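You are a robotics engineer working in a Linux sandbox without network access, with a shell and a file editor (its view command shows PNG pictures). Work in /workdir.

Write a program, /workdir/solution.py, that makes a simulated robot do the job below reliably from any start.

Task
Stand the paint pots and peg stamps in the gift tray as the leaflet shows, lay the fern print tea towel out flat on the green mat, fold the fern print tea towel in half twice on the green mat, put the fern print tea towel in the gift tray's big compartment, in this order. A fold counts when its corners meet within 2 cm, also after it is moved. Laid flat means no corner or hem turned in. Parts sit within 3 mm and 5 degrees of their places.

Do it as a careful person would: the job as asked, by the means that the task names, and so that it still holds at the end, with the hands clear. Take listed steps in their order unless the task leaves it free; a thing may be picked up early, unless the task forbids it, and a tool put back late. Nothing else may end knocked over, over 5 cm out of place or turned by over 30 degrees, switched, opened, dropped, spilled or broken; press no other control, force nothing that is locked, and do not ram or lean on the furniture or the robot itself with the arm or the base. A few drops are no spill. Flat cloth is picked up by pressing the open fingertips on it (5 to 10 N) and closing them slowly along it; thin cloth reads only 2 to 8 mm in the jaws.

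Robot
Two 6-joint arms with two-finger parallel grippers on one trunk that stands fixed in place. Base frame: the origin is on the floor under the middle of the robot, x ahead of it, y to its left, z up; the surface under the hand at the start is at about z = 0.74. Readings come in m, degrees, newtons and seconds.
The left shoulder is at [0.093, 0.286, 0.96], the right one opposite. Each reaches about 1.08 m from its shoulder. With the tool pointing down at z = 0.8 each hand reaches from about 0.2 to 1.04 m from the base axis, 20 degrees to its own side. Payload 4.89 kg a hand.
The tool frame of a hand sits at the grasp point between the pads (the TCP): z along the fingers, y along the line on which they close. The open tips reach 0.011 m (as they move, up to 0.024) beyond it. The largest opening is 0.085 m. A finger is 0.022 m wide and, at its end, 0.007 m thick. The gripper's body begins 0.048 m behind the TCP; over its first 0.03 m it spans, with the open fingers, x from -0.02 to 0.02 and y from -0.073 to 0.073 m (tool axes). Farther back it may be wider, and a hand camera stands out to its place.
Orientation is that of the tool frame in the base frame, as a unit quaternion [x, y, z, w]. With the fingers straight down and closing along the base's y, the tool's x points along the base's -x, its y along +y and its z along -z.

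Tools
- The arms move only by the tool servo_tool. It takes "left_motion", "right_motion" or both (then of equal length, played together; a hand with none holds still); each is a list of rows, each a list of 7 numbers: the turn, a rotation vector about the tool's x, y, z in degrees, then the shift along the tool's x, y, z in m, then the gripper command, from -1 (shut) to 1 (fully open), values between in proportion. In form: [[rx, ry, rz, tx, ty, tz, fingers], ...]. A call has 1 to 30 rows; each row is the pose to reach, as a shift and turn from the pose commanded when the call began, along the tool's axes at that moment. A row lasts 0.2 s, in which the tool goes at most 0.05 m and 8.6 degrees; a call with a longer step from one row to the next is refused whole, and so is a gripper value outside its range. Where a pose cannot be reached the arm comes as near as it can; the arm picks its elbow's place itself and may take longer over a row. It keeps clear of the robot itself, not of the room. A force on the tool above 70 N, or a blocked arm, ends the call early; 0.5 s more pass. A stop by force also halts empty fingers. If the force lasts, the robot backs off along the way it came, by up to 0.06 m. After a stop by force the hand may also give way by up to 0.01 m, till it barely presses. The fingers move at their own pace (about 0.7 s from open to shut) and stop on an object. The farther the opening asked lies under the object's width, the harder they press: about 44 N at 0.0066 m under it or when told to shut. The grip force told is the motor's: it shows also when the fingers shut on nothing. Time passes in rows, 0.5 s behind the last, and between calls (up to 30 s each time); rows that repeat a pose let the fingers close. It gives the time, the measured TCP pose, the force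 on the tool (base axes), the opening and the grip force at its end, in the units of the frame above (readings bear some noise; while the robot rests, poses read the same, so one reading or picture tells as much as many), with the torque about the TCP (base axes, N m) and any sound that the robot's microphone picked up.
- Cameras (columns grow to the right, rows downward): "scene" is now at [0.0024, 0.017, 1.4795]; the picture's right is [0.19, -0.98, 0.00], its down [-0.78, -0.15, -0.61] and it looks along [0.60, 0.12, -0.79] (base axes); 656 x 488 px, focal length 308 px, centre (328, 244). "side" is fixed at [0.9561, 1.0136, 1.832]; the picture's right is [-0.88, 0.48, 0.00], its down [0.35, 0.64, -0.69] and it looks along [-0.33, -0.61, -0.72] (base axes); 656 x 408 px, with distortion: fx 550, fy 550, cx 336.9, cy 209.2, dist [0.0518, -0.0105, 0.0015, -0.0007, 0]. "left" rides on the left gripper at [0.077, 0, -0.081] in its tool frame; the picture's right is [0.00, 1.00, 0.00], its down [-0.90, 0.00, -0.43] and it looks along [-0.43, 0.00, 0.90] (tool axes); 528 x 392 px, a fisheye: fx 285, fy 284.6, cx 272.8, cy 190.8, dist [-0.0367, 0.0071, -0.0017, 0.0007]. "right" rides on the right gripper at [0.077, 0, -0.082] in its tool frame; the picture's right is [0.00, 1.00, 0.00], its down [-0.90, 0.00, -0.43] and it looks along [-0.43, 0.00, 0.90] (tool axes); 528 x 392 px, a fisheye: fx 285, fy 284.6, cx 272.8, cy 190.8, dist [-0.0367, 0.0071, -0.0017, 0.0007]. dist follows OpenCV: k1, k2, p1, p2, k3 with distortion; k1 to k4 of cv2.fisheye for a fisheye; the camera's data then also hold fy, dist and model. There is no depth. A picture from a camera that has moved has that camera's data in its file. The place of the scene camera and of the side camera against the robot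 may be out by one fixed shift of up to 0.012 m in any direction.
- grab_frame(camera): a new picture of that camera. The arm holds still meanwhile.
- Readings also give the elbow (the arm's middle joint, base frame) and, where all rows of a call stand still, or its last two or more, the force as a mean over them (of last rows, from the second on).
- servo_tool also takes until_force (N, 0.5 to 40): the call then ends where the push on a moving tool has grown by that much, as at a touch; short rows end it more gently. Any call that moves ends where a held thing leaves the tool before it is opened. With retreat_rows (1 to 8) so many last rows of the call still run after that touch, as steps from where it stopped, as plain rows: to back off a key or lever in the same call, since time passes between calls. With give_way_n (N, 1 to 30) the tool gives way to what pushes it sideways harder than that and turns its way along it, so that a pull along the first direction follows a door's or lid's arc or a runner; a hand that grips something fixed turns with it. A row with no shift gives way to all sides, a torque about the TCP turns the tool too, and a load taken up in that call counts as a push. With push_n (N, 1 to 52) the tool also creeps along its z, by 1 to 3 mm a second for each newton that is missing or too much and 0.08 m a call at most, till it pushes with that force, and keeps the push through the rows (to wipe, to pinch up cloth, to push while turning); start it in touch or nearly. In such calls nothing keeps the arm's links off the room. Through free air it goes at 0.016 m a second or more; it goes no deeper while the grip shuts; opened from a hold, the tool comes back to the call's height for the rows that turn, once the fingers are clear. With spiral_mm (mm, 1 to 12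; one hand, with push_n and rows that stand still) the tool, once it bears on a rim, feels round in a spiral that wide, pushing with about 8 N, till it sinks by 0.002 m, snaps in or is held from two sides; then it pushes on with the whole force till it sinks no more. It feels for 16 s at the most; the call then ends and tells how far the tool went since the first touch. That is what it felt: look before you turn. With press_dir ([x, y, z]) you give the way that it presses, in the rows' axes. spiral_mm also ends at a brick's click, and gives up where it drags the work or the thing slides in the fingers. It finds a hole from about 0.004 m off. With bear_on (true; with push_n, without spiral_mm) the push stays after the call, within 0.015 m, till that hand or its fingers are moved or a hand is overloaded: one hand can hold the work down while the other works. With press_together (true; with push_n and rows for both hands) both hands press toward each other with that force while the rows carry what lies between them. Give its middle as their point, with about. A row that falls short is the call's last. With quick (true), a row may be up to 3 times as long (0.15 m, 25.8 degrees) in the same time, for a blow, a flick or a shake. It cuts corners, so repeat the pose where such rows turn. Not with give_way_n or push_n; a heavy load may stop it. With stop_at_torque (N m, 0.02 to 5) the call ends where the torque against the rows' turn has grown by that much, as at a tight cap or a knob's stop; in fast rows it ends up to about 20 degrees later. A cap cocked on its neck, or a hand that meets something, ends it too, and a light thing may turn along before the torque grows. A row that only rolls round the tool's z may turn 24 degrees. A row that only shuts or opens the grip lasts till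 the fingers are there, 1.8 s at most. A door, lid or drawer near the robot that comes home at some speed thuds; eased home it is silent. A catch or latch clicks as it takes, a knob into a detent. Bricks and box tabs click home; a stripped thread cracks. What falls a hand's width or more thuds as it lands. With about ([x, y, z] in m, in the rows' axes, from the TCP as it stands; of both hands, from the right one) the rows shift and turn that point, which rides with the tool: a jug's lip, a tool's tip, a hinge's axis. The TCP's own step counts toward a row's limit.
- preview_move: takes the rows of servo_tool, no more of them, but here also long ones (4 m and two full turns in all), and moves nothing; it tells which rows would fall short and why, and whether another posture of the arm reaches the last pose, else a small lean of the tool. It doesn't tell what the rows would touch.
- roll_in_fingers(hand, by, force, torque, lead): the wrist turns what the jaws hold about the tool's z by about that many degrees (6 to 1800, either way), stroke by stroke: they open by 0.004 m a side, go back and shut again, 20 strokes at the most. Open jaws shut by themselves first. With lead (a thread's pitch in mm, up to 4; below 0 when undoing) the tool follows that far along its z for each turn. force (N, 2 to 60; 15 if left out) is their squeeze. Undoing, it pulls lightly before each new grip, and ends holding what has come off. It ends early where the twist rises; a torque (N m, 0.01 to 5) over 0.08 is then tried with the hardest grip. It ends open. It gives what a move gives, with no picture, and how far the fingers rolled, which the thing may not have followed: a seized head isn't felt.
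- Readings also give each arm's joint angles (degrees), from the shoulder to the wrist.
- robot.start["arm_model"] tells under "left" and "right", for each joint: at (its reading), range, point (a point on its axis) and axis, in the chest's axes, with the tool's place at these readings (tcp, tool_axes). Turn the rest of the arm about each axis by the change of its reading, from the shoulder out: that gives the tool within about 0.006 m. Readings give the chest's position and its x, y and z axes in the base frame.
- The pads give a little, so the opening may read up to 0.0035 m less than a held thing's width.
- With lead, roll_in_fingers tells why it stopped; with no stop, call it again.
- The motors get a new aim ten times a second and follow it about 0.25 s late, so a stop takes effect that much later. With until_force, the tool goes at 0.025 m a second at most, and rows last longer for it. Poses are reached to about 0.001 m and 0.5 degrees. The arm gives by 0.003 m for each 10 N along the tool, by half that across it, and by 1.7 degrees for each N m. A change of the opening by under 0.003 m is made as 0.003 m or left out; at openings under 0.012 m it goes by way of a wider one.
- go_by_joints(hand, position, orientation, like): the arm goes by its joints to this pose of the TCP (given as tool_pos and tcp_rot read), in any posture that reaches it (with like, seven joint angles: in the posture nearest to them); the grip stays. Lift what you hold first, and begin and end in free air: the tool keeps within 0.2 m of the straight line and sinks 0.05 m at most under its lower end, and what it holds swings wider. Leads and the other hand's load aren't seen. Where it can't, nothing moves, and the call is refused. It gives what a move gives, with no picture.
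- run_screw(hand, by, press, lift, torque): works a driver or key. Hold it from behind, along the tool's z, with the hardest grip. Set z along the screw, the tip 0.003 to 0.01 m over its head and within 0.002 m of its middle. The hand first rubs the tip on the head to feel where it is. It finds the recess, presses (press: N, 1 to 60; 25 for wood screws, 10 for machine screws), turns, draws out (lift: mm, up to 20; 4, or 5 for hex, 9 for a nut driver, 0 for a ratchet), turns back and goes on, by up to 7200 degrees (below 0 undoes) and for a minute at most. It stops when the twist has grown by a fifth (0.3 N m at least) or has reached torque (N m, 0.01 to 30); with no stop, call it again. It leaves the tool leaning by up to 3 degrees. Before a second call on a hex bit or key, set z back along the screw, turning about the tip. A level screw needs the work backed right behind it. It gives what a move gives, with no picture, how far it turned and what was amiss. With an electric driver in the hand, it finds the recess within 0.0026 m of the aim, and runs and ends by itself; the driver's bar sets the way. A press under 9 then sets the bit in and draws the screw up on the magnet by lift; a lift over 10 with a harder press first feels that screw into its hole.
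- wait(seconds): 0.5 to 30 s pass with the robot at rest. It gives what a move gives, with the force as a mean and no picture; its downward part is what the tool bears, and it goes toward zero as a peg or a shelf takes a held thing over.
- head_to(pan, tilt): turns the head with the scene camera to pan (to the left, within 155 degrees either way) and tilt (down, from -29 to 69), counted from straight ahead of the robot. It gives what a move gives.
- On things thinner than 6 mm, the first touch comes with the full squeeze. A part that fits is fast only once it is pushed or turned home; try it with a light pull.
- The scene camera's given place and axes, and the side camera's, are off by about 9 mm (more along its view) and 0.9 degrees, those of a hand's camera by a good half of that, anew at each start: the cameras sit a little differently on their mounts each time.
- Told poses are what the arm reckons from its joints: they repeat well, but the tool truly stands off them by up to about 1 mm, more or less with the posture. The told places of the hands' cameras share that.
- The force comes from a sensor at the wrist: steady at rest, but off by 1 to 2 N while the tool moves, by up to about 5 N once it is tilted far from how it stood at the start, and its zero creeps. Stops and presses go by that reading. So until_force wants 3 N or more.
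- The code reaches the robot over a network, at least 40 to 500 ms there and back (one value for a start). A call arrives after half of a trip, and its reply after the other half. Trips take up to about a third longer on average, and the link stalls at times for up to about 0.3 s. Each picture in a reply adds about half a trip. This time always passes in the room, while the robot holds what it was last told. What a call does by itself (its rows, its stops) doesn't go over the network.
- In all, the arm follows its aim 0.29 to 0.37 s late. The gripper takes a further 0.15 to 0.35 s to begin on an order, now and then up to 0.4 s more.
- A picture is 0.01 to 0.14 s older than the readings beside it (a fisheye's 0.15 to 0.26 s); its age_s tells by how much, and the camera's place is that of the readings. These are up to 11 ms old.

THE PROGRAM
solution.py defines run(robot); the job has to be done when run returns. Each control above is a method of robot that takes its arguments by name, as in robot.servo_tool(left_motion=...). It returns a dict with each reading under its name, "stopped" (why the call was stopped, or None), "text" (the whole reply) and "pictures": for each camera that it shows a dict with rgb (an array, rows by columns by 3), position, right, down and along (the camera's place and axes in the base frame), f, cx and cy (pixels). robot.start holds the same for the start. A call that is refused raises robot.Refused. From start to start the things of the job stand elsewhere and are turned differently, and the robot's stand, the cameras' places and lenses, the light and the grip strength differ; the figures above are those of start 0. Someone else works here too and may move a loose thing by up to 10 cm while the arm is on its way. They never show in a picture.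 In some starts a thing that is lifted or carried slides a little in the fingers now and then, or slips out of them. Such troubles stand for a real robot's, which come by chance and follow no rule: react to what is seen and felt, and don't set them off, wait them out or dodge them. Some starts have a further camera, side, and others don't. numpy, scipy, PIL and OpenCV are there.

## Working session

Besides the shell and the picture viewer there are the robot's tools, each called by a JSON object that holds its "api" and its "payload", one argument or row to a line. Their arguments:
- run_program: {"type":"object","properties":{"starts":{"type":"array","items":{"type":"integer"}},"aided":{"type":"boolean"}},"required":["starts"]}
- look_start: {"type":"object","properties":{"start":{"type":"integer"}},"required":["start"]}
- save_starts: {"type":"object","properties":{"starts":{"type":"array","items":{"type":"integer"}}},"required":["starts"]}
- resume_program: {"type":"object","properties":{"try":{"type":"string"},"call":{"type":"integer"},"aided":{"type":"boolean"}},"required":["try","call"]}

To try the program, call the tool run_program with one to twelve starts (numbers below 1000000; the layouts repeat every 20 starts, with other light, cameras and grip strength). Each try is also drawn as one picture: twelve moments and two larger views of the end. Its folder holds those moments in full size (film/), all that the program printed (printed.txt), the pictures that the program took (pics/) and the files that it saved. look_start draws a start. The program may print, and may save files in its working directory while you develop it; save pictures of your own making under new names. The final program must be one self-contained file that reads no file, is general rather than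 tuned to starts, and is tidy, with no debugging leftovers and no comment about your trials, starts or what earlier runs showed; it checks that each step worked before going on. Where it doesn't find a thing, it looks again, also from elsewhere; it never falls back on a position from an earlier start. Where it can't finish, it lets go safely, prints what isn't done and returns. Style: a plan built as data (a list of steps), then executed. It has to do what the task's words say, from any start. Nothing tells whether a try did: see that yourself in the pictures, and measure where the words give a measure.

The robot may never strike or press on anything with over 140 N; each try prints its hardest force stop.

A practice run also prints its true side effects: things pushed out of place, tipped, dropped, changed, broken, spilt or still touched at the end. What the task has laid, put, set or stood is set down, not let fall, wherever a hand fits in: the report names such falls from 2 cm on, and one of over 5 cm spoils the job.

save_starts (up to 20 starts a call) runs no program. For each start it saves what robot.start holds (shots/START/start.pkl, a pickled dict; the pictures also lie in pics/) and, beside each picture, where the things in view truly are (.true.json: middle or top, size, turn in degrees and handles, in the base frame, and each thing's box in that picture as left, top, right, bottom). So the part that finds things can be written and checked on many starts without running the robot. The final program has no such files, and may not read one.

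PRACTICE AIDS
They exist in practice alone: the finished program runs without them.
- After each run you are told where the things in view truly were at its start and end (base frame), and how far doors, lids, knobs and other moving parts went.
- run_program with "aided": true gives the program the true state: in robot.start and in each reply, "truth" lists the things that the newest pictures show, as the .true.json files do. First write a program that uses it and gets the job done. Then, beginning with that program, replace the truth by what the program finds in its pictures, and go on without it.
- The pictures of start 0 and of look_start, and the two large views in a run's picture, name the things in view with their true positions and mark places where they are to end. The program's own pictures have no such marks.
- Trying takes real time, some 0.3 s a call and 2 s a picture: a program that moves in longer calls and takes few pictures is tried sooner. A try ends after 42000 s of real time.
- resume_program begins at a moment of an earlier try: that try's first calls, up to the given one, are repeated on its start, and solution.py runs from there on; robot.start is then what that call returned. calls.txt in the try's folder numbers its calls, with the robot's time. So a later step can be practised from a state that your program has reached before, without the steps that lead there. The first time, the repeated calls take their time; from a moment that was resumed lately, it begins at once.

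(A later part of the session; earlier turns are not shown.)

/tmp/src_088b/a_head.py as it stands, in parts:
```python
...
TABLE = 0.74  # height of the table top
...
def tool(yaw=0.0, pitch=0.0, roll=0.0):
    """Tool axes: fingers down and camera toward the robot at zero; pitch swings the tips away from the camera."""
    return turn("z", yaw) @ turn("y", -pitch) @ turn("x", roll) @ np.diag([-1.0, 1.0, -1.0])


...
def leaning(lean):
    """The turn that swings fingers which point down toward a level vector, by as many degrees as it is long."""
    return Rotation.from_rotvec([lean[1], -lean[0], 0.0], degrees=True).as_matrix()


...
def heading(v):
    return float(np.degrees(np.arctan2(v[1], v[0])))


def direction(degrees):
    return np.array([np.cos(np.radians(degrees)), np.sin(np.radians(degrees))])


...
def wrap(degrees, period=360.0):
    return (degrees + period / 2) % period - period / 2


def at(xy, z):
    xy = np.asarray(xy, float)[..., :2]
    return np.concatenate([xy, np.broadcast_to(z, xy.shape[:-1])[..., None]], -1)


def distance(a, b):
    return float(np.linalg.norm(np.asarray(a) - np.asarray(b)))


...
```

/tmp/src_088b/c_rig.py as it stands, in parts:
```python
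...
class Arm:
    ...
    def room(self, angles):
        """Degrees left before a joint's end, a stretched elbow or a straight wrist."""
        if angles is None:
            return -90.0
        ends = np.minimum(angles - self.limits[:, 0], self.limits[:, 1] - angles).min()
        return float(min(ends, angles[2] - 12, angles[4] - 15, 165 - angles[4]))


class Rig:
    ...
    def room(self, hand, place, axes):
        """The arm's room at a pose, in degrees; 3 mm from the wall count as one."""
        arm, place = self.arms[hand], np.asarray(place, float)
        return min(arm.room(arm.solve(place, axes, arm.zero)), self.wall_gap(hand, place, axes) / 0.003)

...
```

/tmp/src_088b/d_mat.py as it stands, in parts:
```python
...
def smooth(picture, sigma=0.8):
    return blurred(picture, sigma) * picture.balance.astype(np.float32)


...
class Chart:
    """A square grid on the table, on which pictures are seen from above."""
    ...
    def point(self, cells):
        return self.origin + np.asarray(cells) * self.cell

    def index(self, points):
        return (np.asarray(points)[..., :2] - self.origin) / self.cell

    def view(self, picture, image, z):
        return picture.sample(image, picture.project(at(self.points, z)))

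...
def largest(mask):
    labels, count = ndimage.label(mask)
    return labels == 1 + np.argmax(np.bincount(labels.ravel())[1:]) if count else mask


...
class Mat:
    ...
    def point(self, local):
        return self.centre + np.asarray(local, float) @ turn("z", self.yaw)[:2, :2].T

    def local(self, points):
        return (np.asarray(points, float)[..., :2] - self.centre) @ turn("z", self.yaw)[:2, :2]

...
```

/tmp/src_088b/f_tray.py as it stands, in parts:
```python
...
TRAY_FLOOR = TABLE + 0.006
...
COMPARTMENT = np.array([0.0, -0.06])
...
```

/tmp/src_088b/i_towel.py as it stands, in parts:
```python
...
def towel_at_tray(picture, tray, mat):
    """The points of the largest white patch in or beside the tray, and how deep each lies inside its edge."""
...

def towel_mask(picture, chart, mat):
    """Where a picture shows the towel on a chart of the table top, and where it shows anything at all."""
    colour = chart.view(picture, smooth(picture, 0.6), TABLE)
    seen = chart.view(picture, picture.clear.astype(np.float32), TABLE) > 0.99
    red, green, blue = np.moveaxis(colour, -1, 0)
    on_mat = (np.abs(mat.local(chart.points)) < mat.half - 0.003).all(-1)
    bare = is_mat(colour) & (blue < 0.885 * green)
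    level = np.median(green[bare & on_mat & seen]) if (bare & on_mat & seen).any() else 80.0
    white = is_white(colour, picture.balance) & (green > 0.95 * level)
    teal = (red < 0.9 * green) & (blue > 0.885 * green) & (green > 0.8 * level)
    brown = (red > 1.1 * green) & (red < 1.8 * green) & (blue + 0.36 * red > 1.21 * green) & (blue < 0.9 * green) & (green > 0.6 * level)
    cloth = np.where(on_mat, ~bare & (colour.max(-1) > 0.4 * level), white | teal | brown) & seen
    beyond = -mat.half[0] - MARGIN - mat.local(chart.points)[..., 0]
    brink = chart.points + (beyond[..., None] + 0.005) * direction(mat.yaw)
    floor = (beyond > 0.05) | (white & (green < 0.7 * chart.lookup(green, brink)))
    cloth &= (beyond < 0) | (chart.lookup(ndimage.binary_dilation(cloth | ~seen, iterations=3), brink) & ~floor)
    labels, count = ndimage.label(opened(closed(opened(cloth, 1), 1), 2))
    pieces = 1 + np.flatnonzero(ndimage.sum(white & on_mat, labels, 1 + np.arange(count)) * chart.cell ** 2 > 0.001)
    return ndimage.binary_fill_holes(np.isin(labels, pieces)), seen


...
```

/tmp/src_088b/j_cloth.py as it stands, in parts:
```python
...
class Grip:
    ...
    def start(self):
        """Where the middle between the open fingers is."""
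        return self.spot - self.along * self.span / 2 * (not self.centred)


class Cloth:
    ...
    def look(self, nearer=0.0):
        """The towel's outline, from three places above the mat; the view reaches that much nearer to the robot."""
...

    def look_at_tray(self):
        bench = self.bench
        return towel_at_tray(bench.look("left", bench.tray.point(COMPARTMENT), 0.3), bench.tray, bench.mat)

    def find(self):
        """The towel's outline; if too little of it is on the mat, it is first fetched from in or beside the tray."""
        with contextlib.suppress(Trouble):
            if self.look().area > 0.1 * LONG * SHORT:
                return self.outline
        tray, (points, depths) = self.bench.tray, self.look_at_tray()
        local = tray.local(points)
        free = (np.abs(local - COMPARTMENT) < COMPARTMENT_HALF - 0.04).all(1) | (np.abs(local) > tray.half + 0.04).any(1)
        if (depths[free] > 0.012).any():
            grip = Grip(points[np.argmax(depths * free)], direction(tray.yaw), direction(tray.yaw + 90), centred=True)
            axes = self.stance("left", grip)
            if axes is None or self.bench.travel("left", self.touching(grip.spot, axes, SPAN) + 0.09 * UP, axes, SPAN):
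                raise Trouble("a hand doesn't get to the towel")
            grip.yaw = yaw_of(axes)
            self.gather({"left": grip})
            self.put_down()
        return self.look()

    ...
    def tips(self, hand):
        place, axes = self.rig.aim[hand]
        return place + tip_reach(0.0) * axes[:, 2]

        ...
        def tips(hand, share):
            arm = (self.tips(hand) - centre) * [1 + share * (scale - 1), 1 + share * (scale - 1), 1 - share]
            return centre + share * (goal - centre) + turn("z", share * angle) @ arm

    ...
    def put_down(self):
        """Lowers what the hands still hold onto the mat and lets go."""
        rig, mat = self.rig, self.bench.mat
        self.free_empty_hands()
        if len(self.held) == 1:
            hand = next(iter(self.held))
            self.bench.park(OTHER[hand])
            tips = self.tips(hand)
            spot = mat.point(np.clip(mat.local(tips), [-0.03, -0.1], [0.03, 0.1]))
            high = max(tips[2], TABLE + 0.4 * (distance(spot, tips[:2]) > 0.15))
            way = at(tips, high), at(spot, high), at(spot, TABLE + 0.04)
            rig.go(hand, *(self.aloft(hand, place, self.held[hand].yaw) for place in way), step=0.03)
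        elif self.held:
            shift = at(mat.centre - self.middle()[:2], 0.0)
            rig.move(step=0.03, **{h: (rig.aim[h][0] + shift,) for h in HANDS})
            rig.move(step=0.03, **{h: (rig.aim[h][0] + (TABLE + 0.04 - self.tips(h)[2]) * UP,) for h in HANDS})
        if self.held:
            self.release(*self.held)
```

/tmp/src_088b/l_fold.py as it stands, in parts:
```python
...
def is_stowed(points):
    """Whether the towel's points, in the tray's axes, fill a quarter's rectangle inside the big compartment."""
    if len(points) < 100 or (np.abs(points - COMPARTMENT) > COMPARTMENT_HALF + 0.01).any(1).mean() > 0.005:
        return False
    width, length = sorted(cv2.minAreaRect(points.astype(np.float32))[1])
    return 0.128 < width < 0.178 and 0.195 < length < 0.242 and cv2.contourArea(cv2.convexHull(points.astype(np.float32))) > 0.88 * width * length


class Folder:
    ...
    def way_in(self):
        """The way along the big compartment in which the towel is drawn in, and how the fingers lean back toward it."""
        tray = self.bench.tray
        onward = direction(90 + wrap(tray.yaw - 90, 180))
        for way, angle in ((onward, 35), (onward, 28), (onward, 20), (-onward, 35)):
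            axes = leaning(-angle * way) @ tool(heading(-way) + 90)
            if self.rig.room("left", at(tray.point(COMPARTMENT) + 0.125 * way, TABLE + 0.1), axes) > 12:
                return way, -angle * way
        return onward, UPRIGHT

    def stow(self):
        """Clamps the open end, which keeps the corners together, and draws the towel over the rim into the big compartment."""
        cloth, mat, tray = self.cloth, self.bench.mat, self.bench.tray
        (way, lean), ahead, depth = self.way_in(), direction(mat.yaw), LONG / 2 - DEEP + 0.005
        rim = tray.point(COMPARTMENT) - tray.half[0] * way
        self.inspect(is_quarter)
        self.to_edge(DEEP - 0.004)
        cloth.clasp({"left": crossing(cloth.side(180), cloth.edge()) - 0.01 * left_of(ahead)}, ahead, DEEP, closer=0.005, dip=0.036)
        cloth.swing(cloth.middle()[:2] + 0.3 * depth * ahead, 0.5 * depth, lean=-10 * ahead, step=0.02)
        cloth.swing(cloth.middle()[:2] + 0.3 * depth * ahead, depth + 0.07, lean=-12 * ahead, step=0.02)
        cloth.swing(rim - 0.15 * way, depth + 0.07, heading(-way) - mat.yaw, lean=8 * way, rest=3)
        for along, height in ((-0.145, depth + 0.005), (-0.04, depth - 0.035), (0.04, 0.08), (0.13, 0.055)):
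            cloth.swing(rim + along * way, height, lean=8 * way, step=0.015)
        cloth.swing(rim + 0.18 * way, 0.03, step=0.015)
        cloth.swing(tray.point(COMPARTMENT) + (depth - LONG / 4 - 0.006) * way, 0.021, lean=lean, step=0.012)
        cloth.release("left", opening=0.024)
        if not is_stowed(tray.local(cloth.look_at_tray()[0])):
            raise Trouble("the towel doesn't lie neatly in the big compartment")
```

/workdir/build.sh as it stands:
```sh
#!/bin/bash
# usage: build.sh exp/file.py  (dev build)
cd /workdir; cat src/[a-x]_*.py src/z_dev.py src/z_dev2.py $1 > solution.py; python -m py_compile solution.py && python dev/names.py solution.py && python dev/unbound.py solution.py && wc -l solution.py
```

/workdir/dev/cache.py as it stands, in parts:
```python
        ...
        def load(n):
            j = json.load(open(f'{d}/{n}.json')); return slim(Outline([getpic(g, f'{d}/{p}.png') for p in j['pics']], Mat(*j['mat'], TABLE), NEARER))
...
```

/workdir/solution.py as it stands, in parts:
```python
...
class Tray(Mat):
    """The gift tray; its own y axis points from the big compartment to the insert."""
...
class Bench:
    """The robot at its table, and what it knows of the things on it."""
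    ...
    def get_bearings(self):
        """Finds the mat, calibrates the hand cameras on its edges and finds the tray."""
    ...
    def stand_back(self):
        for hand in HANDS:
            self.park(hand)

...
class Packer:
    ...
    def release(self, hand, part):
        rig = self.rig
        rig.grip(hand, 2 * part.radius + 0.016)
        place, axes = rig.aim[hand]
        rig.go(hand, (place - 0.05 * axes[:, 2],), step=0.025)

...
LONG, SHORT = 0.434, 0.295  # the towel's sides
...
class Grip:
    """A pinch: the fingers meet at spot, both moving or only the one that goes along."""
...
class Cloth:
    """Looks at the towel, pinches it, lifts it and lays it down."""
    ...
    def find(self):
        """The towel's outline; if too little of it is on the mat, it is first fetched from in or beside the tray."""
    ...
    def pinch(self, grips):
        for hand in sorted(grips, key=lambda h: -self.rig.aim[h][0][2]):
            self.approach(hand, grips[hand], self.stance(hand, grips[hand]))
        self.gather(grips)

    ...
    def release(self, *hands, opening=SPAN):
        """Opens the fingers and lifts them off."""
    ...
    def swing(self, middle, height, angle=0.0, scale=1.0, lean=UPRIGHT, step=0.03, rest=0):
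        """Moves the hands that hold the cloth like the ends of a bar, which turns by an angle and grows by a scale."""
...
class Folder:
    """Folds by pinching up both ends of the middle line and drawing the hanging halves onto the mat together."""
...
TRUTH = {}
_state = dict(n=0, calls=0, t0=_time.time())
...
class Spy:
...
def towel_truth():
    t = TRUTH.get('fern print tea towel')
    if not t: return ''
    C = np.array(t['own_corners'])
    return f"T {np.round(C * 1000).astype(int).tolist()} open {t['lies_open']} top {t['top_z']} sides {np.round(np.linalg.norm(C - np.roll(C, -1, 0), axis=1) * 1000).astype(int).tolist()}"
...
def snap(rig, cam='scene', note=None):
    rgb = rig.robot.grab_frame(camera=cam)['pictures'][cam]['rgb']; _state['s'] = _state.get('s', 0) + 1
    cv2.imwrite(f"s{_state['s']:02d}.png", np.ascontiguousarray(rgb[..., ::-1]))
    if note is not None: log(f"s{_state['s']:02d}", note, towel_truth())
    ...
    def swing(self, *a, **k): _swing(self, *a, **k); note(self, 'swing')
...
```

View /workdir/dev/m.png

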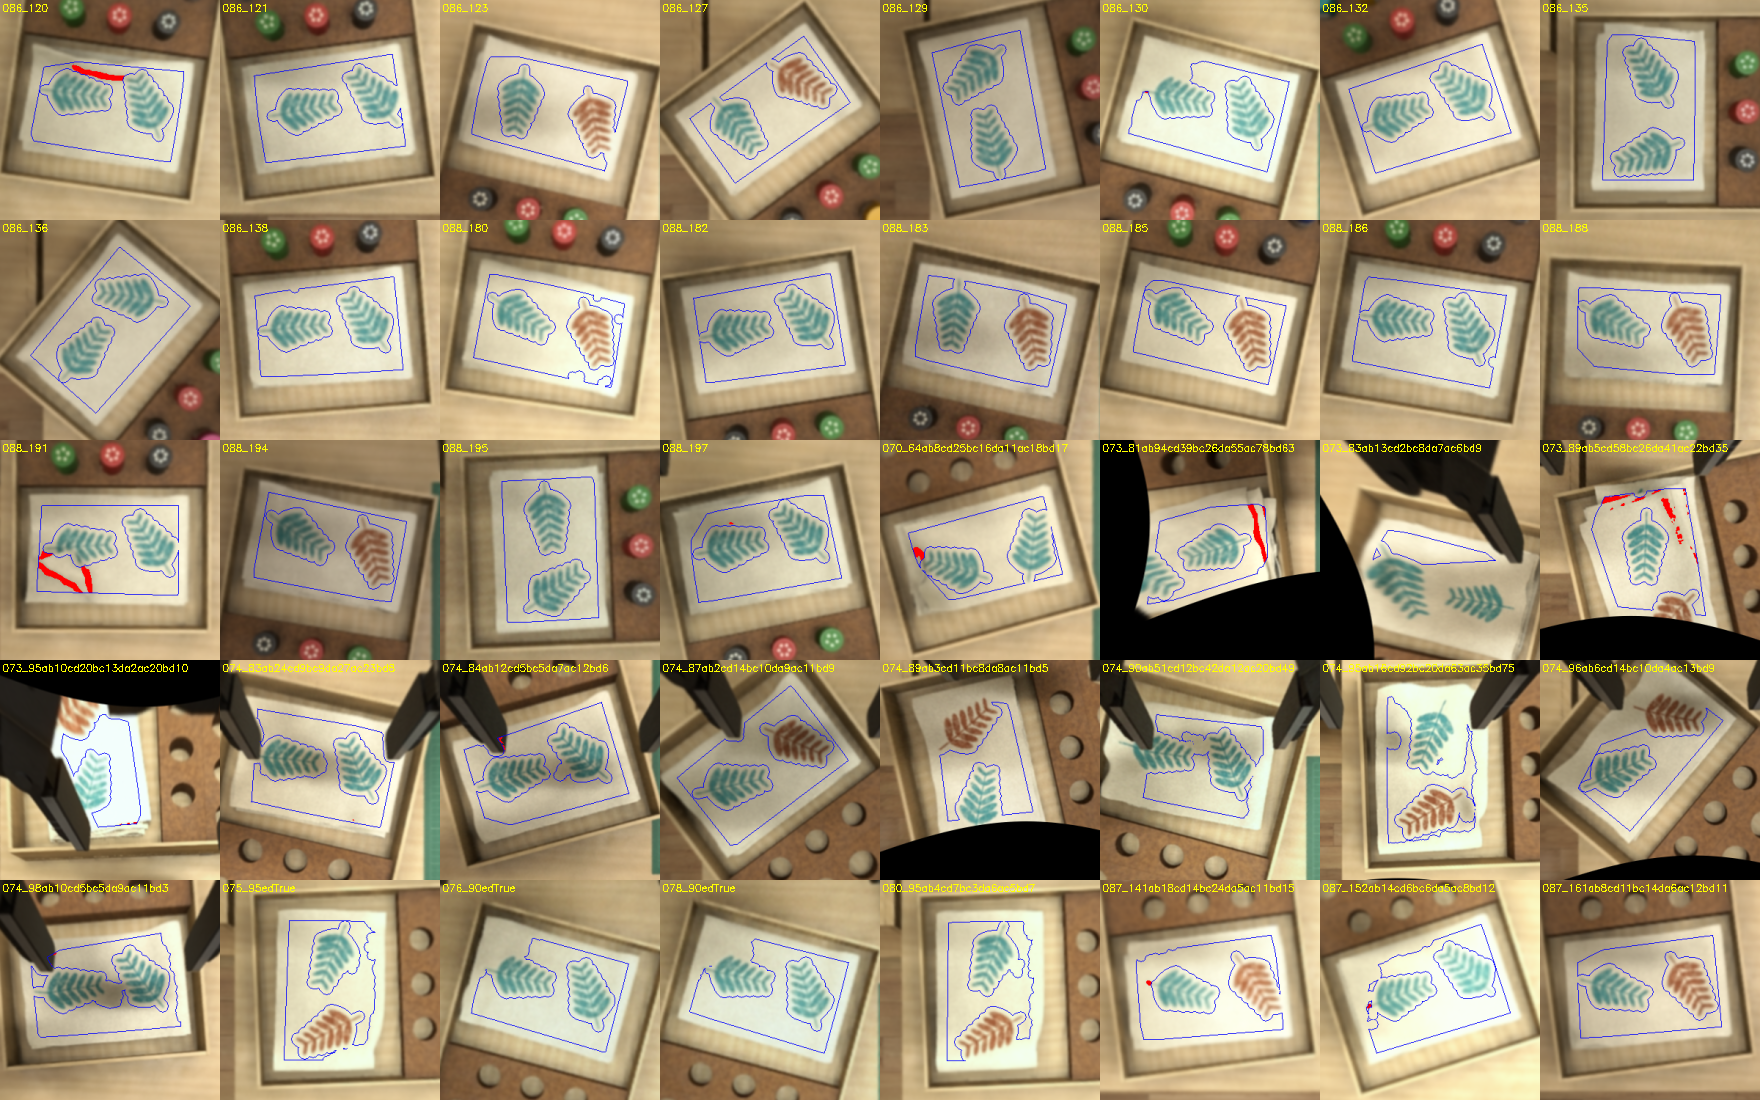

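```bash
cd /workdir; cat src/k_spread.py; grep -l "find()" exp/*.py; cat runs/088_start183/printed.txt | tail -22; cat dev/seq.py
```

```text
# ---------------------------------------------------------------- spreading the towel

LAYS = 4  # how often the open towel is laid before it is taken by one corner again
OPEN = 0.86 * LONG * SHORT  # the area from which the towel's four sides show

Move = collections.namedtuple("Move", "cost grips then")  # pinches by hand, and what is done with them


class Spreader:
    """Goes hand over hand from corner to corner till the towel lies open, then lays it by a long hem till it is flat."""

    def __init__(self, cloth):
        self.cloth, self.bench = cloth, cloth.bench
        self.chance = np.random.default_rng(0)
        self.sequels = None  # lists the moves for the free hand while the other one holds on
        self.shunned = []
        self.lays = self.lays_in_a_row = self.strokes_left = 0

    def is_flat(self, outline, gap=0.01, shortfall=0.0045, stray=0.0):
        """Whether the towel lies on the mat at its full size, with no hem or corner turned in."""
        mat, slack = self.bench.mat, 0.001 * np.clip(self.lays - 2, 0, 5)
        return bool(outline.area > (0.99 - 2 * (shortfall + slack)) * LONG * SHORT and outline.gaps().max() < gap + slack
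                    and (outline.sides() > np.array([SHORT, SHORT, LONG, LONG]) - shortfall - slack).all()
                    and (np.abs(mat.local(outline.frame())) < mat.half + stray).all())

    def doubt(self, corner):
        """The cost of relying on a corner; chance keeps a choice that leads nowhere from being made again and again."""
        shunned = sum(distance(corner.tip, spot) < 0.09 for spot in self.shunned)
        return min(corner.flaw, 4) + 3 * shunned + self.chance.uniform(0, 0.4)

    def any_corners(self, outline, hands):
        """Moves that begin anew, with the towel hanging from one corner."""
        for corner in outline.corners:
            for hand in hands:
                across = SIDE[hand] * self.bench.mat.local(corner.tip)[1] < 0
                cost = 20 + self.doubt(corner) - 8 * distance(corner.tip, outline.centre) + across
                yield Move(cost, {hand: Grip.across_corner(corner)}, self.hang)

    def far_ends(self, outline, holder):
        """Moves that take the corner which hung lowest."""
        for corner in outline.corners:
            length = distance(at(corner.tip, TABLE), self.cloth.tips(holder))
            yield Move(10 + self.doubt(corner) / 2 - 30 * length, {OTHER[holder]: Grip.across_corner(corner)}, self.lay_by_diagonal)

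    def hem_ends(self, outline, holder):
        """Moves that take a neighbour of the corner held, or both ends of another hem: best a long one that nothing covers."""
        held, by_long_hem = self.cloth.tips(holder), functools.partial(self.lay_by_hem, longest=LONG - 0.044)
        for corner in outline.corners:
            length, on_top = distance(at(corner.tip, TABLE), held), outline.on_top(corner, held[:2])
            cost = self.doubt(corner) + min(abs(length - 0.38) / 0.05 + 4 * (0.9 - on_top), 2 + abs(length - 0.26) / 0.04)
            if cost < 6.5:
                then = by_long_hem if on_top > 0.8 and length < 0.41 else self.lay_by_hem
                yield Move(cost, {OTHER[holder]: Grip.across_corner(corner)}, then)
            for end in (end for end in outline.corners if distance(end.tip, held[:2]) > 0.36):
                length, on_top = distance(corner.tip, end.tip), outline.on_top(corner, end.tip)
                if 0.33 < length < 0.46 and on_top > 0.67:
                    cost = self.doubt(corner) / 2 + self.doubt(end) / 8 + 4 * (0.95 - on_top)
                    yield Move(cost, {holder: Grip.across_corner(corner), OTHER[holder]: Grip.across_corner(end)}, by_long_hem)

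    def long_hems(self, outline):
        """Moves that lay the open towel once more, best by the long hem whose corners are bare."""
        frame = outline.frame()
        for first, last in zip(frame, np.roll(frame, -1, 0)):
            along, grips = unit(last - first), {}
            if abs(along[1]) < 0.8 or distance(first, last) < LONG - 0.07:
                continue
            cost = float(along[1] < 0) + self.chance.uniform(0, 0.5)
            for end, way in ((first, along), (last, -along)):
                corner = outline.corner_near(end)
                flaw = min(corner.flaw, 4) + distance(corner.tip, end) / 0.015
                grip = Grip.at_corner(corner.tip, way, left_of(along)) if flaw < 3.5 else Grip.across_corner(corner)
                grips["left" if way[1] < 0 else "right"], cost = grip, cost + flaw
            yield Move(cost, grips, functools.partial(self.lay_flat, away=np.sign(along[1])))

    def is_feasible(self, move):
        """Whether the pinches lie on the mat, within reach and clear of the tray and the other hand; turns them to suit the move."""
        cloth, mat, tray = self.cloth, self.bench.mat, self.bench.tray
        if len({*move.grips, *cloth.held}) == 2:
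            left, right = (move.grips[h].spot if h in move.grips else cloth.tips(h)[:2] for h in HANDS)
            if distance(left, right) < 0.17 or left[1] - right[1] < 0.05:
                return False
            for hand, grip in move.grips.items():
                grip.yaw = wrap(heading(left - right) - 90 - 25 * SIDE[hand])
        return all((np.abs(mat.local(grip.start)) < mat.half + 0.005).all() and (np.abs(tray.local(grip.start)) > tray.half + 0.04).any()
                   and cloth.stance(hand, grip) is not None for hand, grip in move.grips.items())

    def hand_over(self, keeper):
        if OTHER[keeper] in self.cloth.held:
            self.shunned = [self.cloth.tips(OTHER[keeper])[:2]]
            self.cloth.release(OTHER[keeper])

    def hang(self, keeper):
        self.hand_over(keeper)
        self.cloth.trail(keeper)
        self.sequels, self.shunned, self.lays_in_a_row = self.far_ends, [], 0

    def lay_by_diagonal(self, keeper):
        if self.cloth.hoist() < 0.32:
            return self.hang(keeper)
        self.lay_triangle(keeper)

    def lay_triangle(self, keeper):
        """Leaves the towel folded along a diagonal, with its other two corners standing out."""
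        self.cloth.lay_out(1, 0.265, [0.1, 0.0])
        self.hand_over(keeper)
        self.sequels = self.hem_ends

    def lay_by_hem(self, keeper, longest=0.44):
        """Draws the towel out toward the robot, which bares its far corners; the hands' spread tells which side they hold."""
        cloth = self.cloth
        spread = cloth.hoist(longest)
        if spread > 0.41:
            self.lay_triangle(keeper)
        elif spread > 0.29:
            cloth.lay_out(-1, 0.275, [-0.155, 0.0])
            cloth.release(*HANDS)
        else:
            cloth.lay_out(-1, 0.28, [-0.21, -0.08 * SIDE[keeper]], floor=0.12)
            self.hand_over(keeper)
            cloth.swing(self.bench.mat.point([-0.19, 0.2 * SIDE[keeper]]), 0.1)
            self.sequels = self.hem_ends

    def lay_flat(self, keeper, away):
        cloth = self.cloth
        if not 0.29 < cloth.hoist(LONG) < LONG - 0.015:
            return self.hang(keeper)
        cloth.lay_out(away, SHORT - 2 * INSET, [away * (SHORT / 2 - INSET) - 0.018, 0.0])
        cloth.smooth_out()
        self.count_lay()
        self.strokes_left = 3

    def count_lay(self):
        self.lays, self.lays_in_a_row, self.strokes_left = self.lays + 1, self.lays_in_a_row + 1, 0

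    def inside_short_hem(self, hand, inset):
        """The line across the towel that runs that far inside the short hem on one hand's side."""
        middle, outward = self.cloth.side(90 * SIDE[hand])
        return middle - inset * outward, left_of(outward)

    def needs_turning_over(self, outline):
        """Whether something is turned under that a pinch would only press in, and the near hem is fit to lay the towel by."""
        (near, outward), sides = self.cloth.side(180), outline.sides()
        spots = [crossing((near, left_of(outward)), self.inside_short_hem(hand, 0.04)) for hand in HANDS]
        fit = (outline.area > OPEN and distance(*spots) > LONG - 0.13 and outward[0] < -0.95
               and sides[:2].mean() > SHORT - 0.027 and max(map(outline.gap, [near, *spots])) < 0.008)
        return fit and self.lays_in_a_row < LAYS and (self.lays_in_a_row > 0 or sides[3] < LONG - 0.01)

    def turn_over(self):
        """Slides the near hem over the table's edge and lays the towel by it, which brings up what was turned under."""
        cloth, mat = self.cloth, self.bench.mat
        self.count_lay()
        (near, outward), ahead, inset = cloth.side(180), direction(mat.yaw), OVERHANG + 0.018
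        line = near - inset * outward, left_of(outward)
        grips = {hand: Grip(crossing(line, self.inside_short_hem(hand, 0.06)), line[1], -outward, centred=True) for hand in HANDS}
        middle, aside = np.clip(-mat.centre[1], -0.025, 0.025), distance(*(grip.spot for grip in grips.values())) / 2 + 0.001
        cloth.slide(grips, (*(cloth.edge(middle + SIDE[hand] * aside)[0] + (inset - OVERHANG) * ahead for hand in HANDS), 0.0))
        cloth.look(NEARER)
        spots = {hand: crossing(cloth.edge(), self.inside_short_hem(hand, 0.04)) for hand in HANDS}
        cloth.clasp(spots, ahead, OVERHANG, closer=0.005, lean=30)
        cloth.hoist(LONG)
        end = np.array([SHORT / 2 - 0.04, 0.0])
        cloth.lay_out(1, SHORT - 0.02, end - [0.01, 0.0])
        cloth.swing(mat.point(end), 0.014, lean=-25 * ahead, step=0.01)
        cloth.release(*HANDS, opening=0.03)
        self.strokes_left = 3

    def iron(self, outline):
        """Irons the corners of the far hem, then of the near one, then of the worse one or the one that draws the towel onto the mat."""
        mat, frame, grips = self.bench.mat, outline.frame(), {}
        ahead, local = mat.local(frame)[:, 0], mat.local(frame) - mat.local(frame.mean(0))
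        last = -ahead.mean() if np.abs(ahead).max() > mat.half[0] else local[outline.gaps().argmax(), 0]
        hem = {3: 1, 2: -1, 1: last}[self.strokes_left]
        self.strokes_left -= 1
        for k in np.flatnonzero(hem * local[:, 0] > 0):
            inward = unit(unit(frame[k - 1] - frame[k]) + unit(frame[k - 3] - frame[k]))
            grips["left" if local[k, 1] > 0 else "right"] = Grip(frame[k] + max(0.055, 2 * outline.gaps()[k] + 0.02) * inward, inward, inward, centred=True, span=0.016)
        if len(grips) == 2 and self.is_feasible(Move(0, grips, None)):
            self.cloth.iron(grips)

    def advance(self):
        """Looks, and makes the next move; tells whether the towel lies flat."""
        cloth = self.cloth
        holder = next(iter(cloth.held), None)
        if holder and self.sequels is None:
            self.hang(holder)
        outline = cloth.look() if holder else cloth.find()
        if holder and outline.area > OPEN:
            cloth.release(holder)
            return False
        if holder:
            moves = [*self.sequels(outline, holder), *self.any_corners(outline, [OTHER[holder]])]
        elif self.strokes_left < 2 and self.is_flat(outline):
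            return True
        elif self.strokes_left and self.is_flat(outline, gap=0.026, shortfall=0.04, stray=0.03):
            self.iron(outline)
            return False
        elif self.needs_turning_over(outline):
            self.turn_over()
            return False
        else:
            moves = [*self.any_corners(outline, HANDS)]
            moves += self.long_hems(outline) if outline.area > 0.8 * OPEN and self.lays_in_a_row < LAYS else []
        move = next(filter(self.is_feasible, sorted(moves, key=lambda move: move.cost)), None)
        if move is None:
            self.sequels = None
            raise Trouble("no corner of the towel is within reach")
        keeper = list(move.grips)[-1]
        if holder in move.grips:
            cloth.release(holder)
        if len(move.grips) + len(cloth.held) == 1:
            self.bench.park(OTHER[keeper])
        self.shunned += [grip.start for grip in move.grips.values()]
        self.strokes_left = 0
        cloth.pinch(move.grips)
        self.sequels, self.shunned = None, []
        move.then(keeper)
        return False

    def spread(self):
        """Lays the towel out flat on the mat."""
        cloth, troubles = self.cloth, 0
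        self.sequels, self.shunned, self.lays_in_a_row = None, [], 0
        while self.bench.has_time():
            try:
                if self.advance():
                    return
                troubles = 0
            except Trouble as trouble:
                print(f"{trouble}; looking again")
                troubles += 1
                cloth.free_empty_hands()
                if troubles % 3 == 0 or len(cloth.held) == 2:
                    cloth.put_down()
                elif troubles % 3 == 2:
                    self.sequels = None
        raise Trouble("the towel doesn't lie flat")


Done at 147 s: stand the yellow pot in its hole.
Done at 228 s: stand the pink pot in its hole.
Done at 290 s: stand the blue pot in its hole.
Done at 354 s: stand the green stamp in its hole.
Done at 416 s: stand the red stamp in its hole.
Done at 498 s: stand the black stamp in its hole.
Done at 513 s: check that every part sits in its hole.
the fingers didn't get hold of the towel; looking again
the fingers didn't get hold of the towel; looking again
the fingers didn't get hold of the towel; looking again
the towel isn't to be seen; looking again
the towel isn't to be seen; looking again
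the fingers didn't get hold of the towel; looking again
the fingers didn't get hold of the towel; looking again
Done at 1838 s: lay the towel out flat on the mat.
Done at 1916 s: fold the towel in half.
Done at 1981 s: fold the towel in half again.
Done at 2010 s: turn the towel's open end to the table's edge.
Done at 2015 s: find the tray again.
Done at 2078 s: put the towel in the big compartment.
Done at 2081 s: take the hands away.
The job is done.
import sys; sys.path.insert(0, 'dev')
from real import *
r = Run(sys.argv[1]); t0, t1 = float(sys.argv[2]), float(sys.argv[3]); cell = float(sys.argv[4]) if len(sys.argv) > 4 else 0.0036
ims = []
for k in r.looks():
    if t0 < r.t[k] < t1:
        ch = Chart(r.mat.centre - [0.02, 0], np.array([0.25, 0.31]), cell); P = [r.pic(j) for j in range(k, k + 3)]
        V = np.array([ch.view(p, cv2.GaussianBlur(p.rgb.astype(np.float32), (0, 0), cell * 250), TABLE) for p in P]); S = np.array([ch.view(p, p.clear.astype(np.float32), TABLE) > 0.99 for p in P])
        im = np.where(S[2][..., None], V[2], np.where(S[1][..., None], V[1], V[0])).astype(np.uint8); im = np.ascontiguousarray(im.transpose(1, 0, 2)[::-1, ::-1])
        cv2.putText(im, f'{r.t[k]:.0f}', (2, 11), 0, 0.4, (0, 0, 255)); ims.append(im)
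sheet(ims, int(1560 // ims[0].shape[1])); print(len(ims))
```

```bash
cd /workdir; python dev/seq.py runs/088_start183 500 1850
```

```text
29
```

View /workdir/dev/m.png

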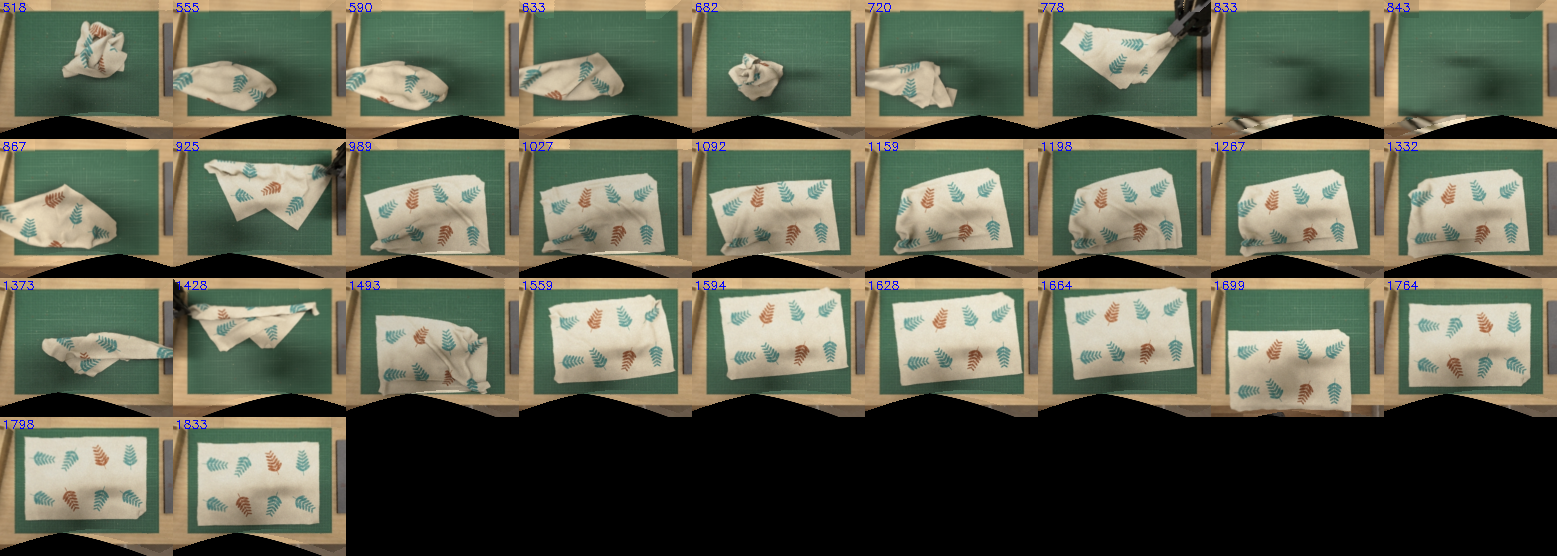

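```bash
cd /workdir; python - <<'EOF'
import re
p='src/i_towel.py'; s=open(p).read()
old=s[s.index('def towel_mask('):s.index('def towel_mask(')+len('def towel_mask(')]
new='''def is_creased(picture, points):
    """Whether the plain cloth among a folded towel's points shows a dark line, as a corner that is turned back does."""
    chart = Chart(points.mean(0), 0.15, 0.001)
    colour = chart.view(picture, smooth(picture, 1.0), TRAY_FLOOR + 0.004)
    hull = cv2.fillConvexPoly(np.zeros(colour.shape[:2], np.uint8), cv2.convexHull(chart.index(points).astype(np.int32)), 1)
    inner, grey, tint = ndimage.distance_transform_edt(hull) > 14, colour.mean(-1), colour[..., 0] / np.maximum(colour[..., 1], 1)
    plain = ndimage.distance_transform_edt(np.abs(tint / np.median(tint[inner]) - 1) < 0.05) > 5
    return largest(inner & plain & (grey < 0.95 * ndimage.grey_closing(grey, size=13))).sum() > 170


def towel_mask('''
s=s.replace(old,new,1); open(p,'w').write(s)

p='src/j_cloth.py'; s=open(p).read()
s=s.replace('''    def look_at_tray(self):
        bench = self.bench
        return towel_at_tray(bench.look("left", bench.tray.point(COMPARTMENT), 0.3), bench.tray, bench.mat)
''','''    def look_at_tray(self):
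        """A picture of the big compartment, the towel's points in it and their depths."""
        bench = self.bench
        picture = bench.look("left", bench.tray.point(COMPARTMENT), 0.3)
        return picture, *towel_at_tray(picture, bench.tray, bench.mat)
''')
s=s.replace("tray, (points, depths) = self.bench.tray, self.look_at_tray()","tray, (_, points, depths) = self.bench.tray, self.look_at_tray()")
s=s.replace("TABLE + 0.4 * (distance(spot, tips[:2]) > 0.15)","TABLE + 0.44 * (distance(spot, tips[:2]) > 0.15)")
open(p,'w').write(s)

p='src/l_fold.py'; s=open(p).read()
s=s.replace('''        if not is_stowed(tray.local(cloth.look_at_tray()[0])):
''','''        picture, points, _ = cloth.look_at_tray()
        if not is_stowed(tray.local(points)) or is_creased(picture, points):
''')
s=s.replace('''        for way, angle in ((onward, 35), (onward, 28), (onward, 20), (-onward, 35)):
            axes = leaning(-angle * way) @ tool(heading(-way) + 90)
            if self.rig.room("left", at(tray.point(COMPARTMENT) + 0.125 * way, TABLE + 0.1), axes) > 12:
''','''        for way, angle in itertools.product((onward, -onward), (35, 28, 20)):
            axes = leaning(-angle * way) @ tool(heading(-way) + 90)
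            if distance(middle - 0.28 * way, shoulder) > 0.3 and self.rig.room("left", at(middle + 0.125 * way, TABLE + 0.1), axes) > 12:
''')
s=s.replace('''        tray = self.bench.tray
        onward = direction(90 + wrap(tray.yaw - 90, 180))
''','''        tray, arm = self.bench.tray, self.rig.arms["left"]
        middle, onward, shoulder = tray.point(COMPARTMENT), direction(90 + wrap(tray.yaw - 90, 180)), (arm.chest + arm.points[0])[:2]
''')
open(p,'w').write(s)
EOF
head -22 src/a_head.py; python - <<'EOF'
import pickle; s=pickle.load(open('/workdir/shots/0/start.pkl','rb')); print(s['arm_model']['left'])
EOF
python dev/t_mock3.py; for d in runs/088_*; do echo $d $(tail -1 $d/calls.txt) $(stat -c %y $d/printed.txt | cut -c12-19) $(stat -c %y $d/pics/000_left.png | cut -c12-19); done
```

```text
"""Packs the gift set: stands the pots and stamps in the tray, then spreads, folds and adds the towel.

Lengths are in metres and angles in degrees, in the robot's base frame.
"""
import collections
import contextlib
import functools

import cv2
import numpy as np
from scipy import ndimage
from scipy.optimize import least_squares
from scipy.sparse import coo_matrix, csgraph
from scipy.spatial.transform import Rotation

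HANDS = ("left", "right")
UP = np.array([0.0, 0.0, 1.0])
TABLE = 0.74  # height of the table top
WIDE = 0.085  # the largest opening


class Trouble(Exception):
{'at': [-13.97, -15.02, 0.0, 111.03, 95.93, 89.93, -13.85], 'range': [[-170.0, 170.0], [-95.0, 112.0], [0.0, 0.0], [2.0, 164.0], [-66.0, 273.0], [-170.0, 170.0], [-175.0, 175.0]], 'point': [[0.06, 0.42, 0.0], [0.0933, 0.2861, 0.0], [0.0933, 0.2861, 0.0], [-0.0452, 0.3866, 0.4105], [0.3331, 0.4807, 0.3694], [0.3638, 0.3575, 0.3694], [0.4607, 0.3814, 0.2693]], 'axis': [[0.0, 0.0, -1.0], [-0.2413, 0.9704, 0.0], [0.0, 0.0, 0.0], [-0.2413, 0.9704, 0.0], [0.2413, -0.9704, 0.0], [0.9704, 0.2413, -0.0014], [0.001, 0.0015, 1.0]], 'slides': [False, False, False, False, False, False, False], 'tcp': [0.4605, 0.3812, 0.1273], 'tool_axes': [[-1.0, -0.002, 0.001], [-0.002, 1.0, -0.0015], [-0.001, -0.0015, -1.0]]}
runs/088_start180 1080 2066.5 s servo_tool 02:51:18 00:00:00
runs/088_start182 455 895.8 s servo_tool 01:43:49 00:00:00
runs/088_start183 886 2080.7 s servo_tool 02:47:39 00:00:00
runs/088_start185 473 966.1 s servo_tool 01:50:04 00:00:00
runs/088_start186 698 1435.7 s servo_tool 02:09:36 00:00:00
runs/088_start188 498 974.7 s servo_tool 01:47:18 00:00:00
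runs/088_start191 777 1443.1 s servo_tool 02:16:57 00:00:00
runs/088_start193 1280 2620.6 s servo_tool 03:20:58 00:00:00
runs/088_start194 696 1475.7 s servo_tool 02:15:22 00:00:00
runs/088_start195 430 907.4 s servo_tool 01:46:32 00:00:00
runs/088_start197 1050 2079.3 s servo_tool 02:38:36 00:00:00
runs/088_start199 1230 2617.2 s servo_tool 03:07:40 00:00:00Traceback (most recent call last):
  File "/workdir/dev/t_mock3.py", line 19, in <module>
    mat, tray = layout(n); print(n, mat.centre * 1000, tray.point(COMPARTMENT) * 1000, round(tray.yaw), try_stow(mat, tray))
                                                                                                        ~~~~~~~~^^^^^^^^^^^
  File "/workdir/dev/t_mock3.py", line 14, in try_stow
    try: f.stow()
         ~~~~~~^^
  File "<string>", line 2225, in stow
  File "<string>", line 2216, in way_in
NameError: name 'itertools' is not defined. Did you forget to import 'itertools'?
```

```bash
cd /workdir; sed -i 's/^import functools$/import functools\nimport itertools/' src/a_head.py; python dev/t_mock3.py; cat > exp/s2.py <<'EOF'
_state['cap'] = 130
def run(robot):
    bench = Bench(Spy(robot)); cloth = Cloth(bench); bench.get_bearings(); rig, mat = bench.rig, bench.mat
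    snap(rig, 'scene'); t = TRUTH['gift tray']; tray = bench.tray = Tray(t['centre'][:2], t['yaw']); f = Folder(cloth)
    bench.stand_back()
    if abs(tray.yaw + 178) < 3:
        origin, frame = rig.aim['left']; seen = set()
        for y in (0.3, 0.38, 0.44, 0.5, 0.56, 0.62):
            row = ''
            for x in (0.24, 0.27, 0.3, 0.33, 0.36):
                axes = tool(-88); rows = [np.r_[Rotation.from_matrix(frame.T @ axes).as_rotvec(degrees=True), frame.T @ (np.array([x, y, z]) - origin), -1].tolist() for z in (1.026, 0.96)]
                r = robot.preview_move(left_motion=rows); txt = r['text']; bad = 'short' in txt
                if (bad, ) not in seen: seen.add((bad, )); print(list(r), txt[:420])
                row += ' ' + str(re.findall(r'[\d.]+ m', txt)[:1])
            print(y, row)
    try:
        o = cloth.look(); cloth.pinch({'left': Grip(o.centre, direction(90), direction(0), centred=True)})
        cloth.swing(cloth.middle(), 0.36); cloth.swing(tray.point(COMPARTMENT), 0.36, rest=3); cloth.swing(tray.point(COMPARTMENT), 0.05); cloth.release('left')
        snap(rig); print('in tray', _state['t'], towel_truth())
        o = cloth.find(); snap(rig); print('fetched', _state['t'], o.area / LONG / SHORT, towel_truth())
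    except Trouble as e: print('TROUBLE', e)
    raise SystemExit('experiment over')
import re
EOF
./build.sh exp/s2.py; sed -i "s/raise SystemExit('experiment over')/raise RuntimeError('experiment over')/" solution.py
```

```text
0 [575.  70.] [553. 498.] -98 way 82 lean 35 [32, 32, 33, 51, 58, 52, 45, 39, 39, 40, 46, 54, 54]
1 [775. -80.] [682. 346.] -82 way 98 lean 35 [-90, 48, 51, 37, 35, 43, 52, 67, 65, 60, 42, 42, 43]
2 [725.  70.] [772. 512.] 99 way 99 lean 35 [-90, 39, 41, 53, 35, 37, 46, 59, 67, 69, 44, 44, 44]
3 [775. -30.] [883. 384.] 77 way 77 lean 20 [-90, 42, 44, 44, 23, 25, 34, 43, 46, 42, 29, 29, 21]
4 [575.  70.] [529. 480.] -75 way 105 lean 35 [32, 32, 33, 51, 63, 67, 54, 44, 38, 36, 36, 41, 42]
5 [675.  70.] [658. 520.] -102 way 78 lean 35 [14, 39, 41, 56, 59, 62, 58, 54, 55, 58, 53, 53, 53]
6 [775.  20.] [770. 461.] -99 way 81 lean 35 [-90, 39, 41, 48, 47, 58, 64, 67, 67, 68, 48, 48, 44]
7 [675.  70.] [782. 602.] 127 way 127 lean 35 [14, 39, 41, 56, 24, 22, 23, 32, 51, 64, 40, 40, 40]
8 [775. -30.] [901. 405.] 87 way 87 lean 35 [-90, 42, 44, 44, 22, 20, 21, 27, 37, 39, 25, 25, 15]
9 [725. -30.] [779. 496.] -167 way -167 lean 35 [-90, 39, 41, 53, 19, 17, 18, 21, 39, 66, 42, 42, 35]
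10 [625.  70.] [797. 484.] 75 way 75 lean 35 [32, 35, 36, 54, 60, 62, 67, 67, 68, 62, 35, 35, 23]
11 [725.  70.] [675. 531.] -90 way 90 lean 35 [-90, 39, 41, 53, 54, 67, 67, 62, 62, 62, 49, 49, 49]
12 [675. -30.] [661. 409.] -72 way 108 lean 35 [-90, 39, 41, 56, 43, 45, 54, 67, 61, 55, 42, 42, 42]
13 [575. -30.] [579. 451.] -178 way -178 lean 20 [29, 32, 33, 51, 15, 19, 34, 65, 52, 36, 16, 16, 15]
14 [775.  20.] [856. 424.] 81 way 81 lean 35 [-90, 39, 41, 48, 31, 33, 41, 49, 54, 51, 30, 30, 19]
15 [575.  70.] [539. 556.] -178 way 2 lean 0 [32, 32, 33, 51, 18, 18, 20, 20, 25, 38, 50, 53, 54]
16 [675. -30.] [783. 491.] 140 way 140 lean 35 [-90, 39, 41, 56, 24, 22, 23, 29, 47, 67, 41, 41, 41]
17 [725.  70.] [834. 530.] 101 way 101 lean 35 [-90, 39, 41, 53, 23, 20, 24, 41, 52, 56, 43, 43, 43]
18 [675. -80.] [648. 356.] -86 way 94 lean 35 [-90, 39, 41, 56, 53, 57, 64, 64, 58, 55, 44, 44, 44]
19 [725. -30.] [779. 378.] 89 way 89 lean 35 [-90, 39, 41, 53, 33, 35, 44, 58, 67, 69, 44, 44, 44]
ATTR? outline min 568
2472 solution.py
```

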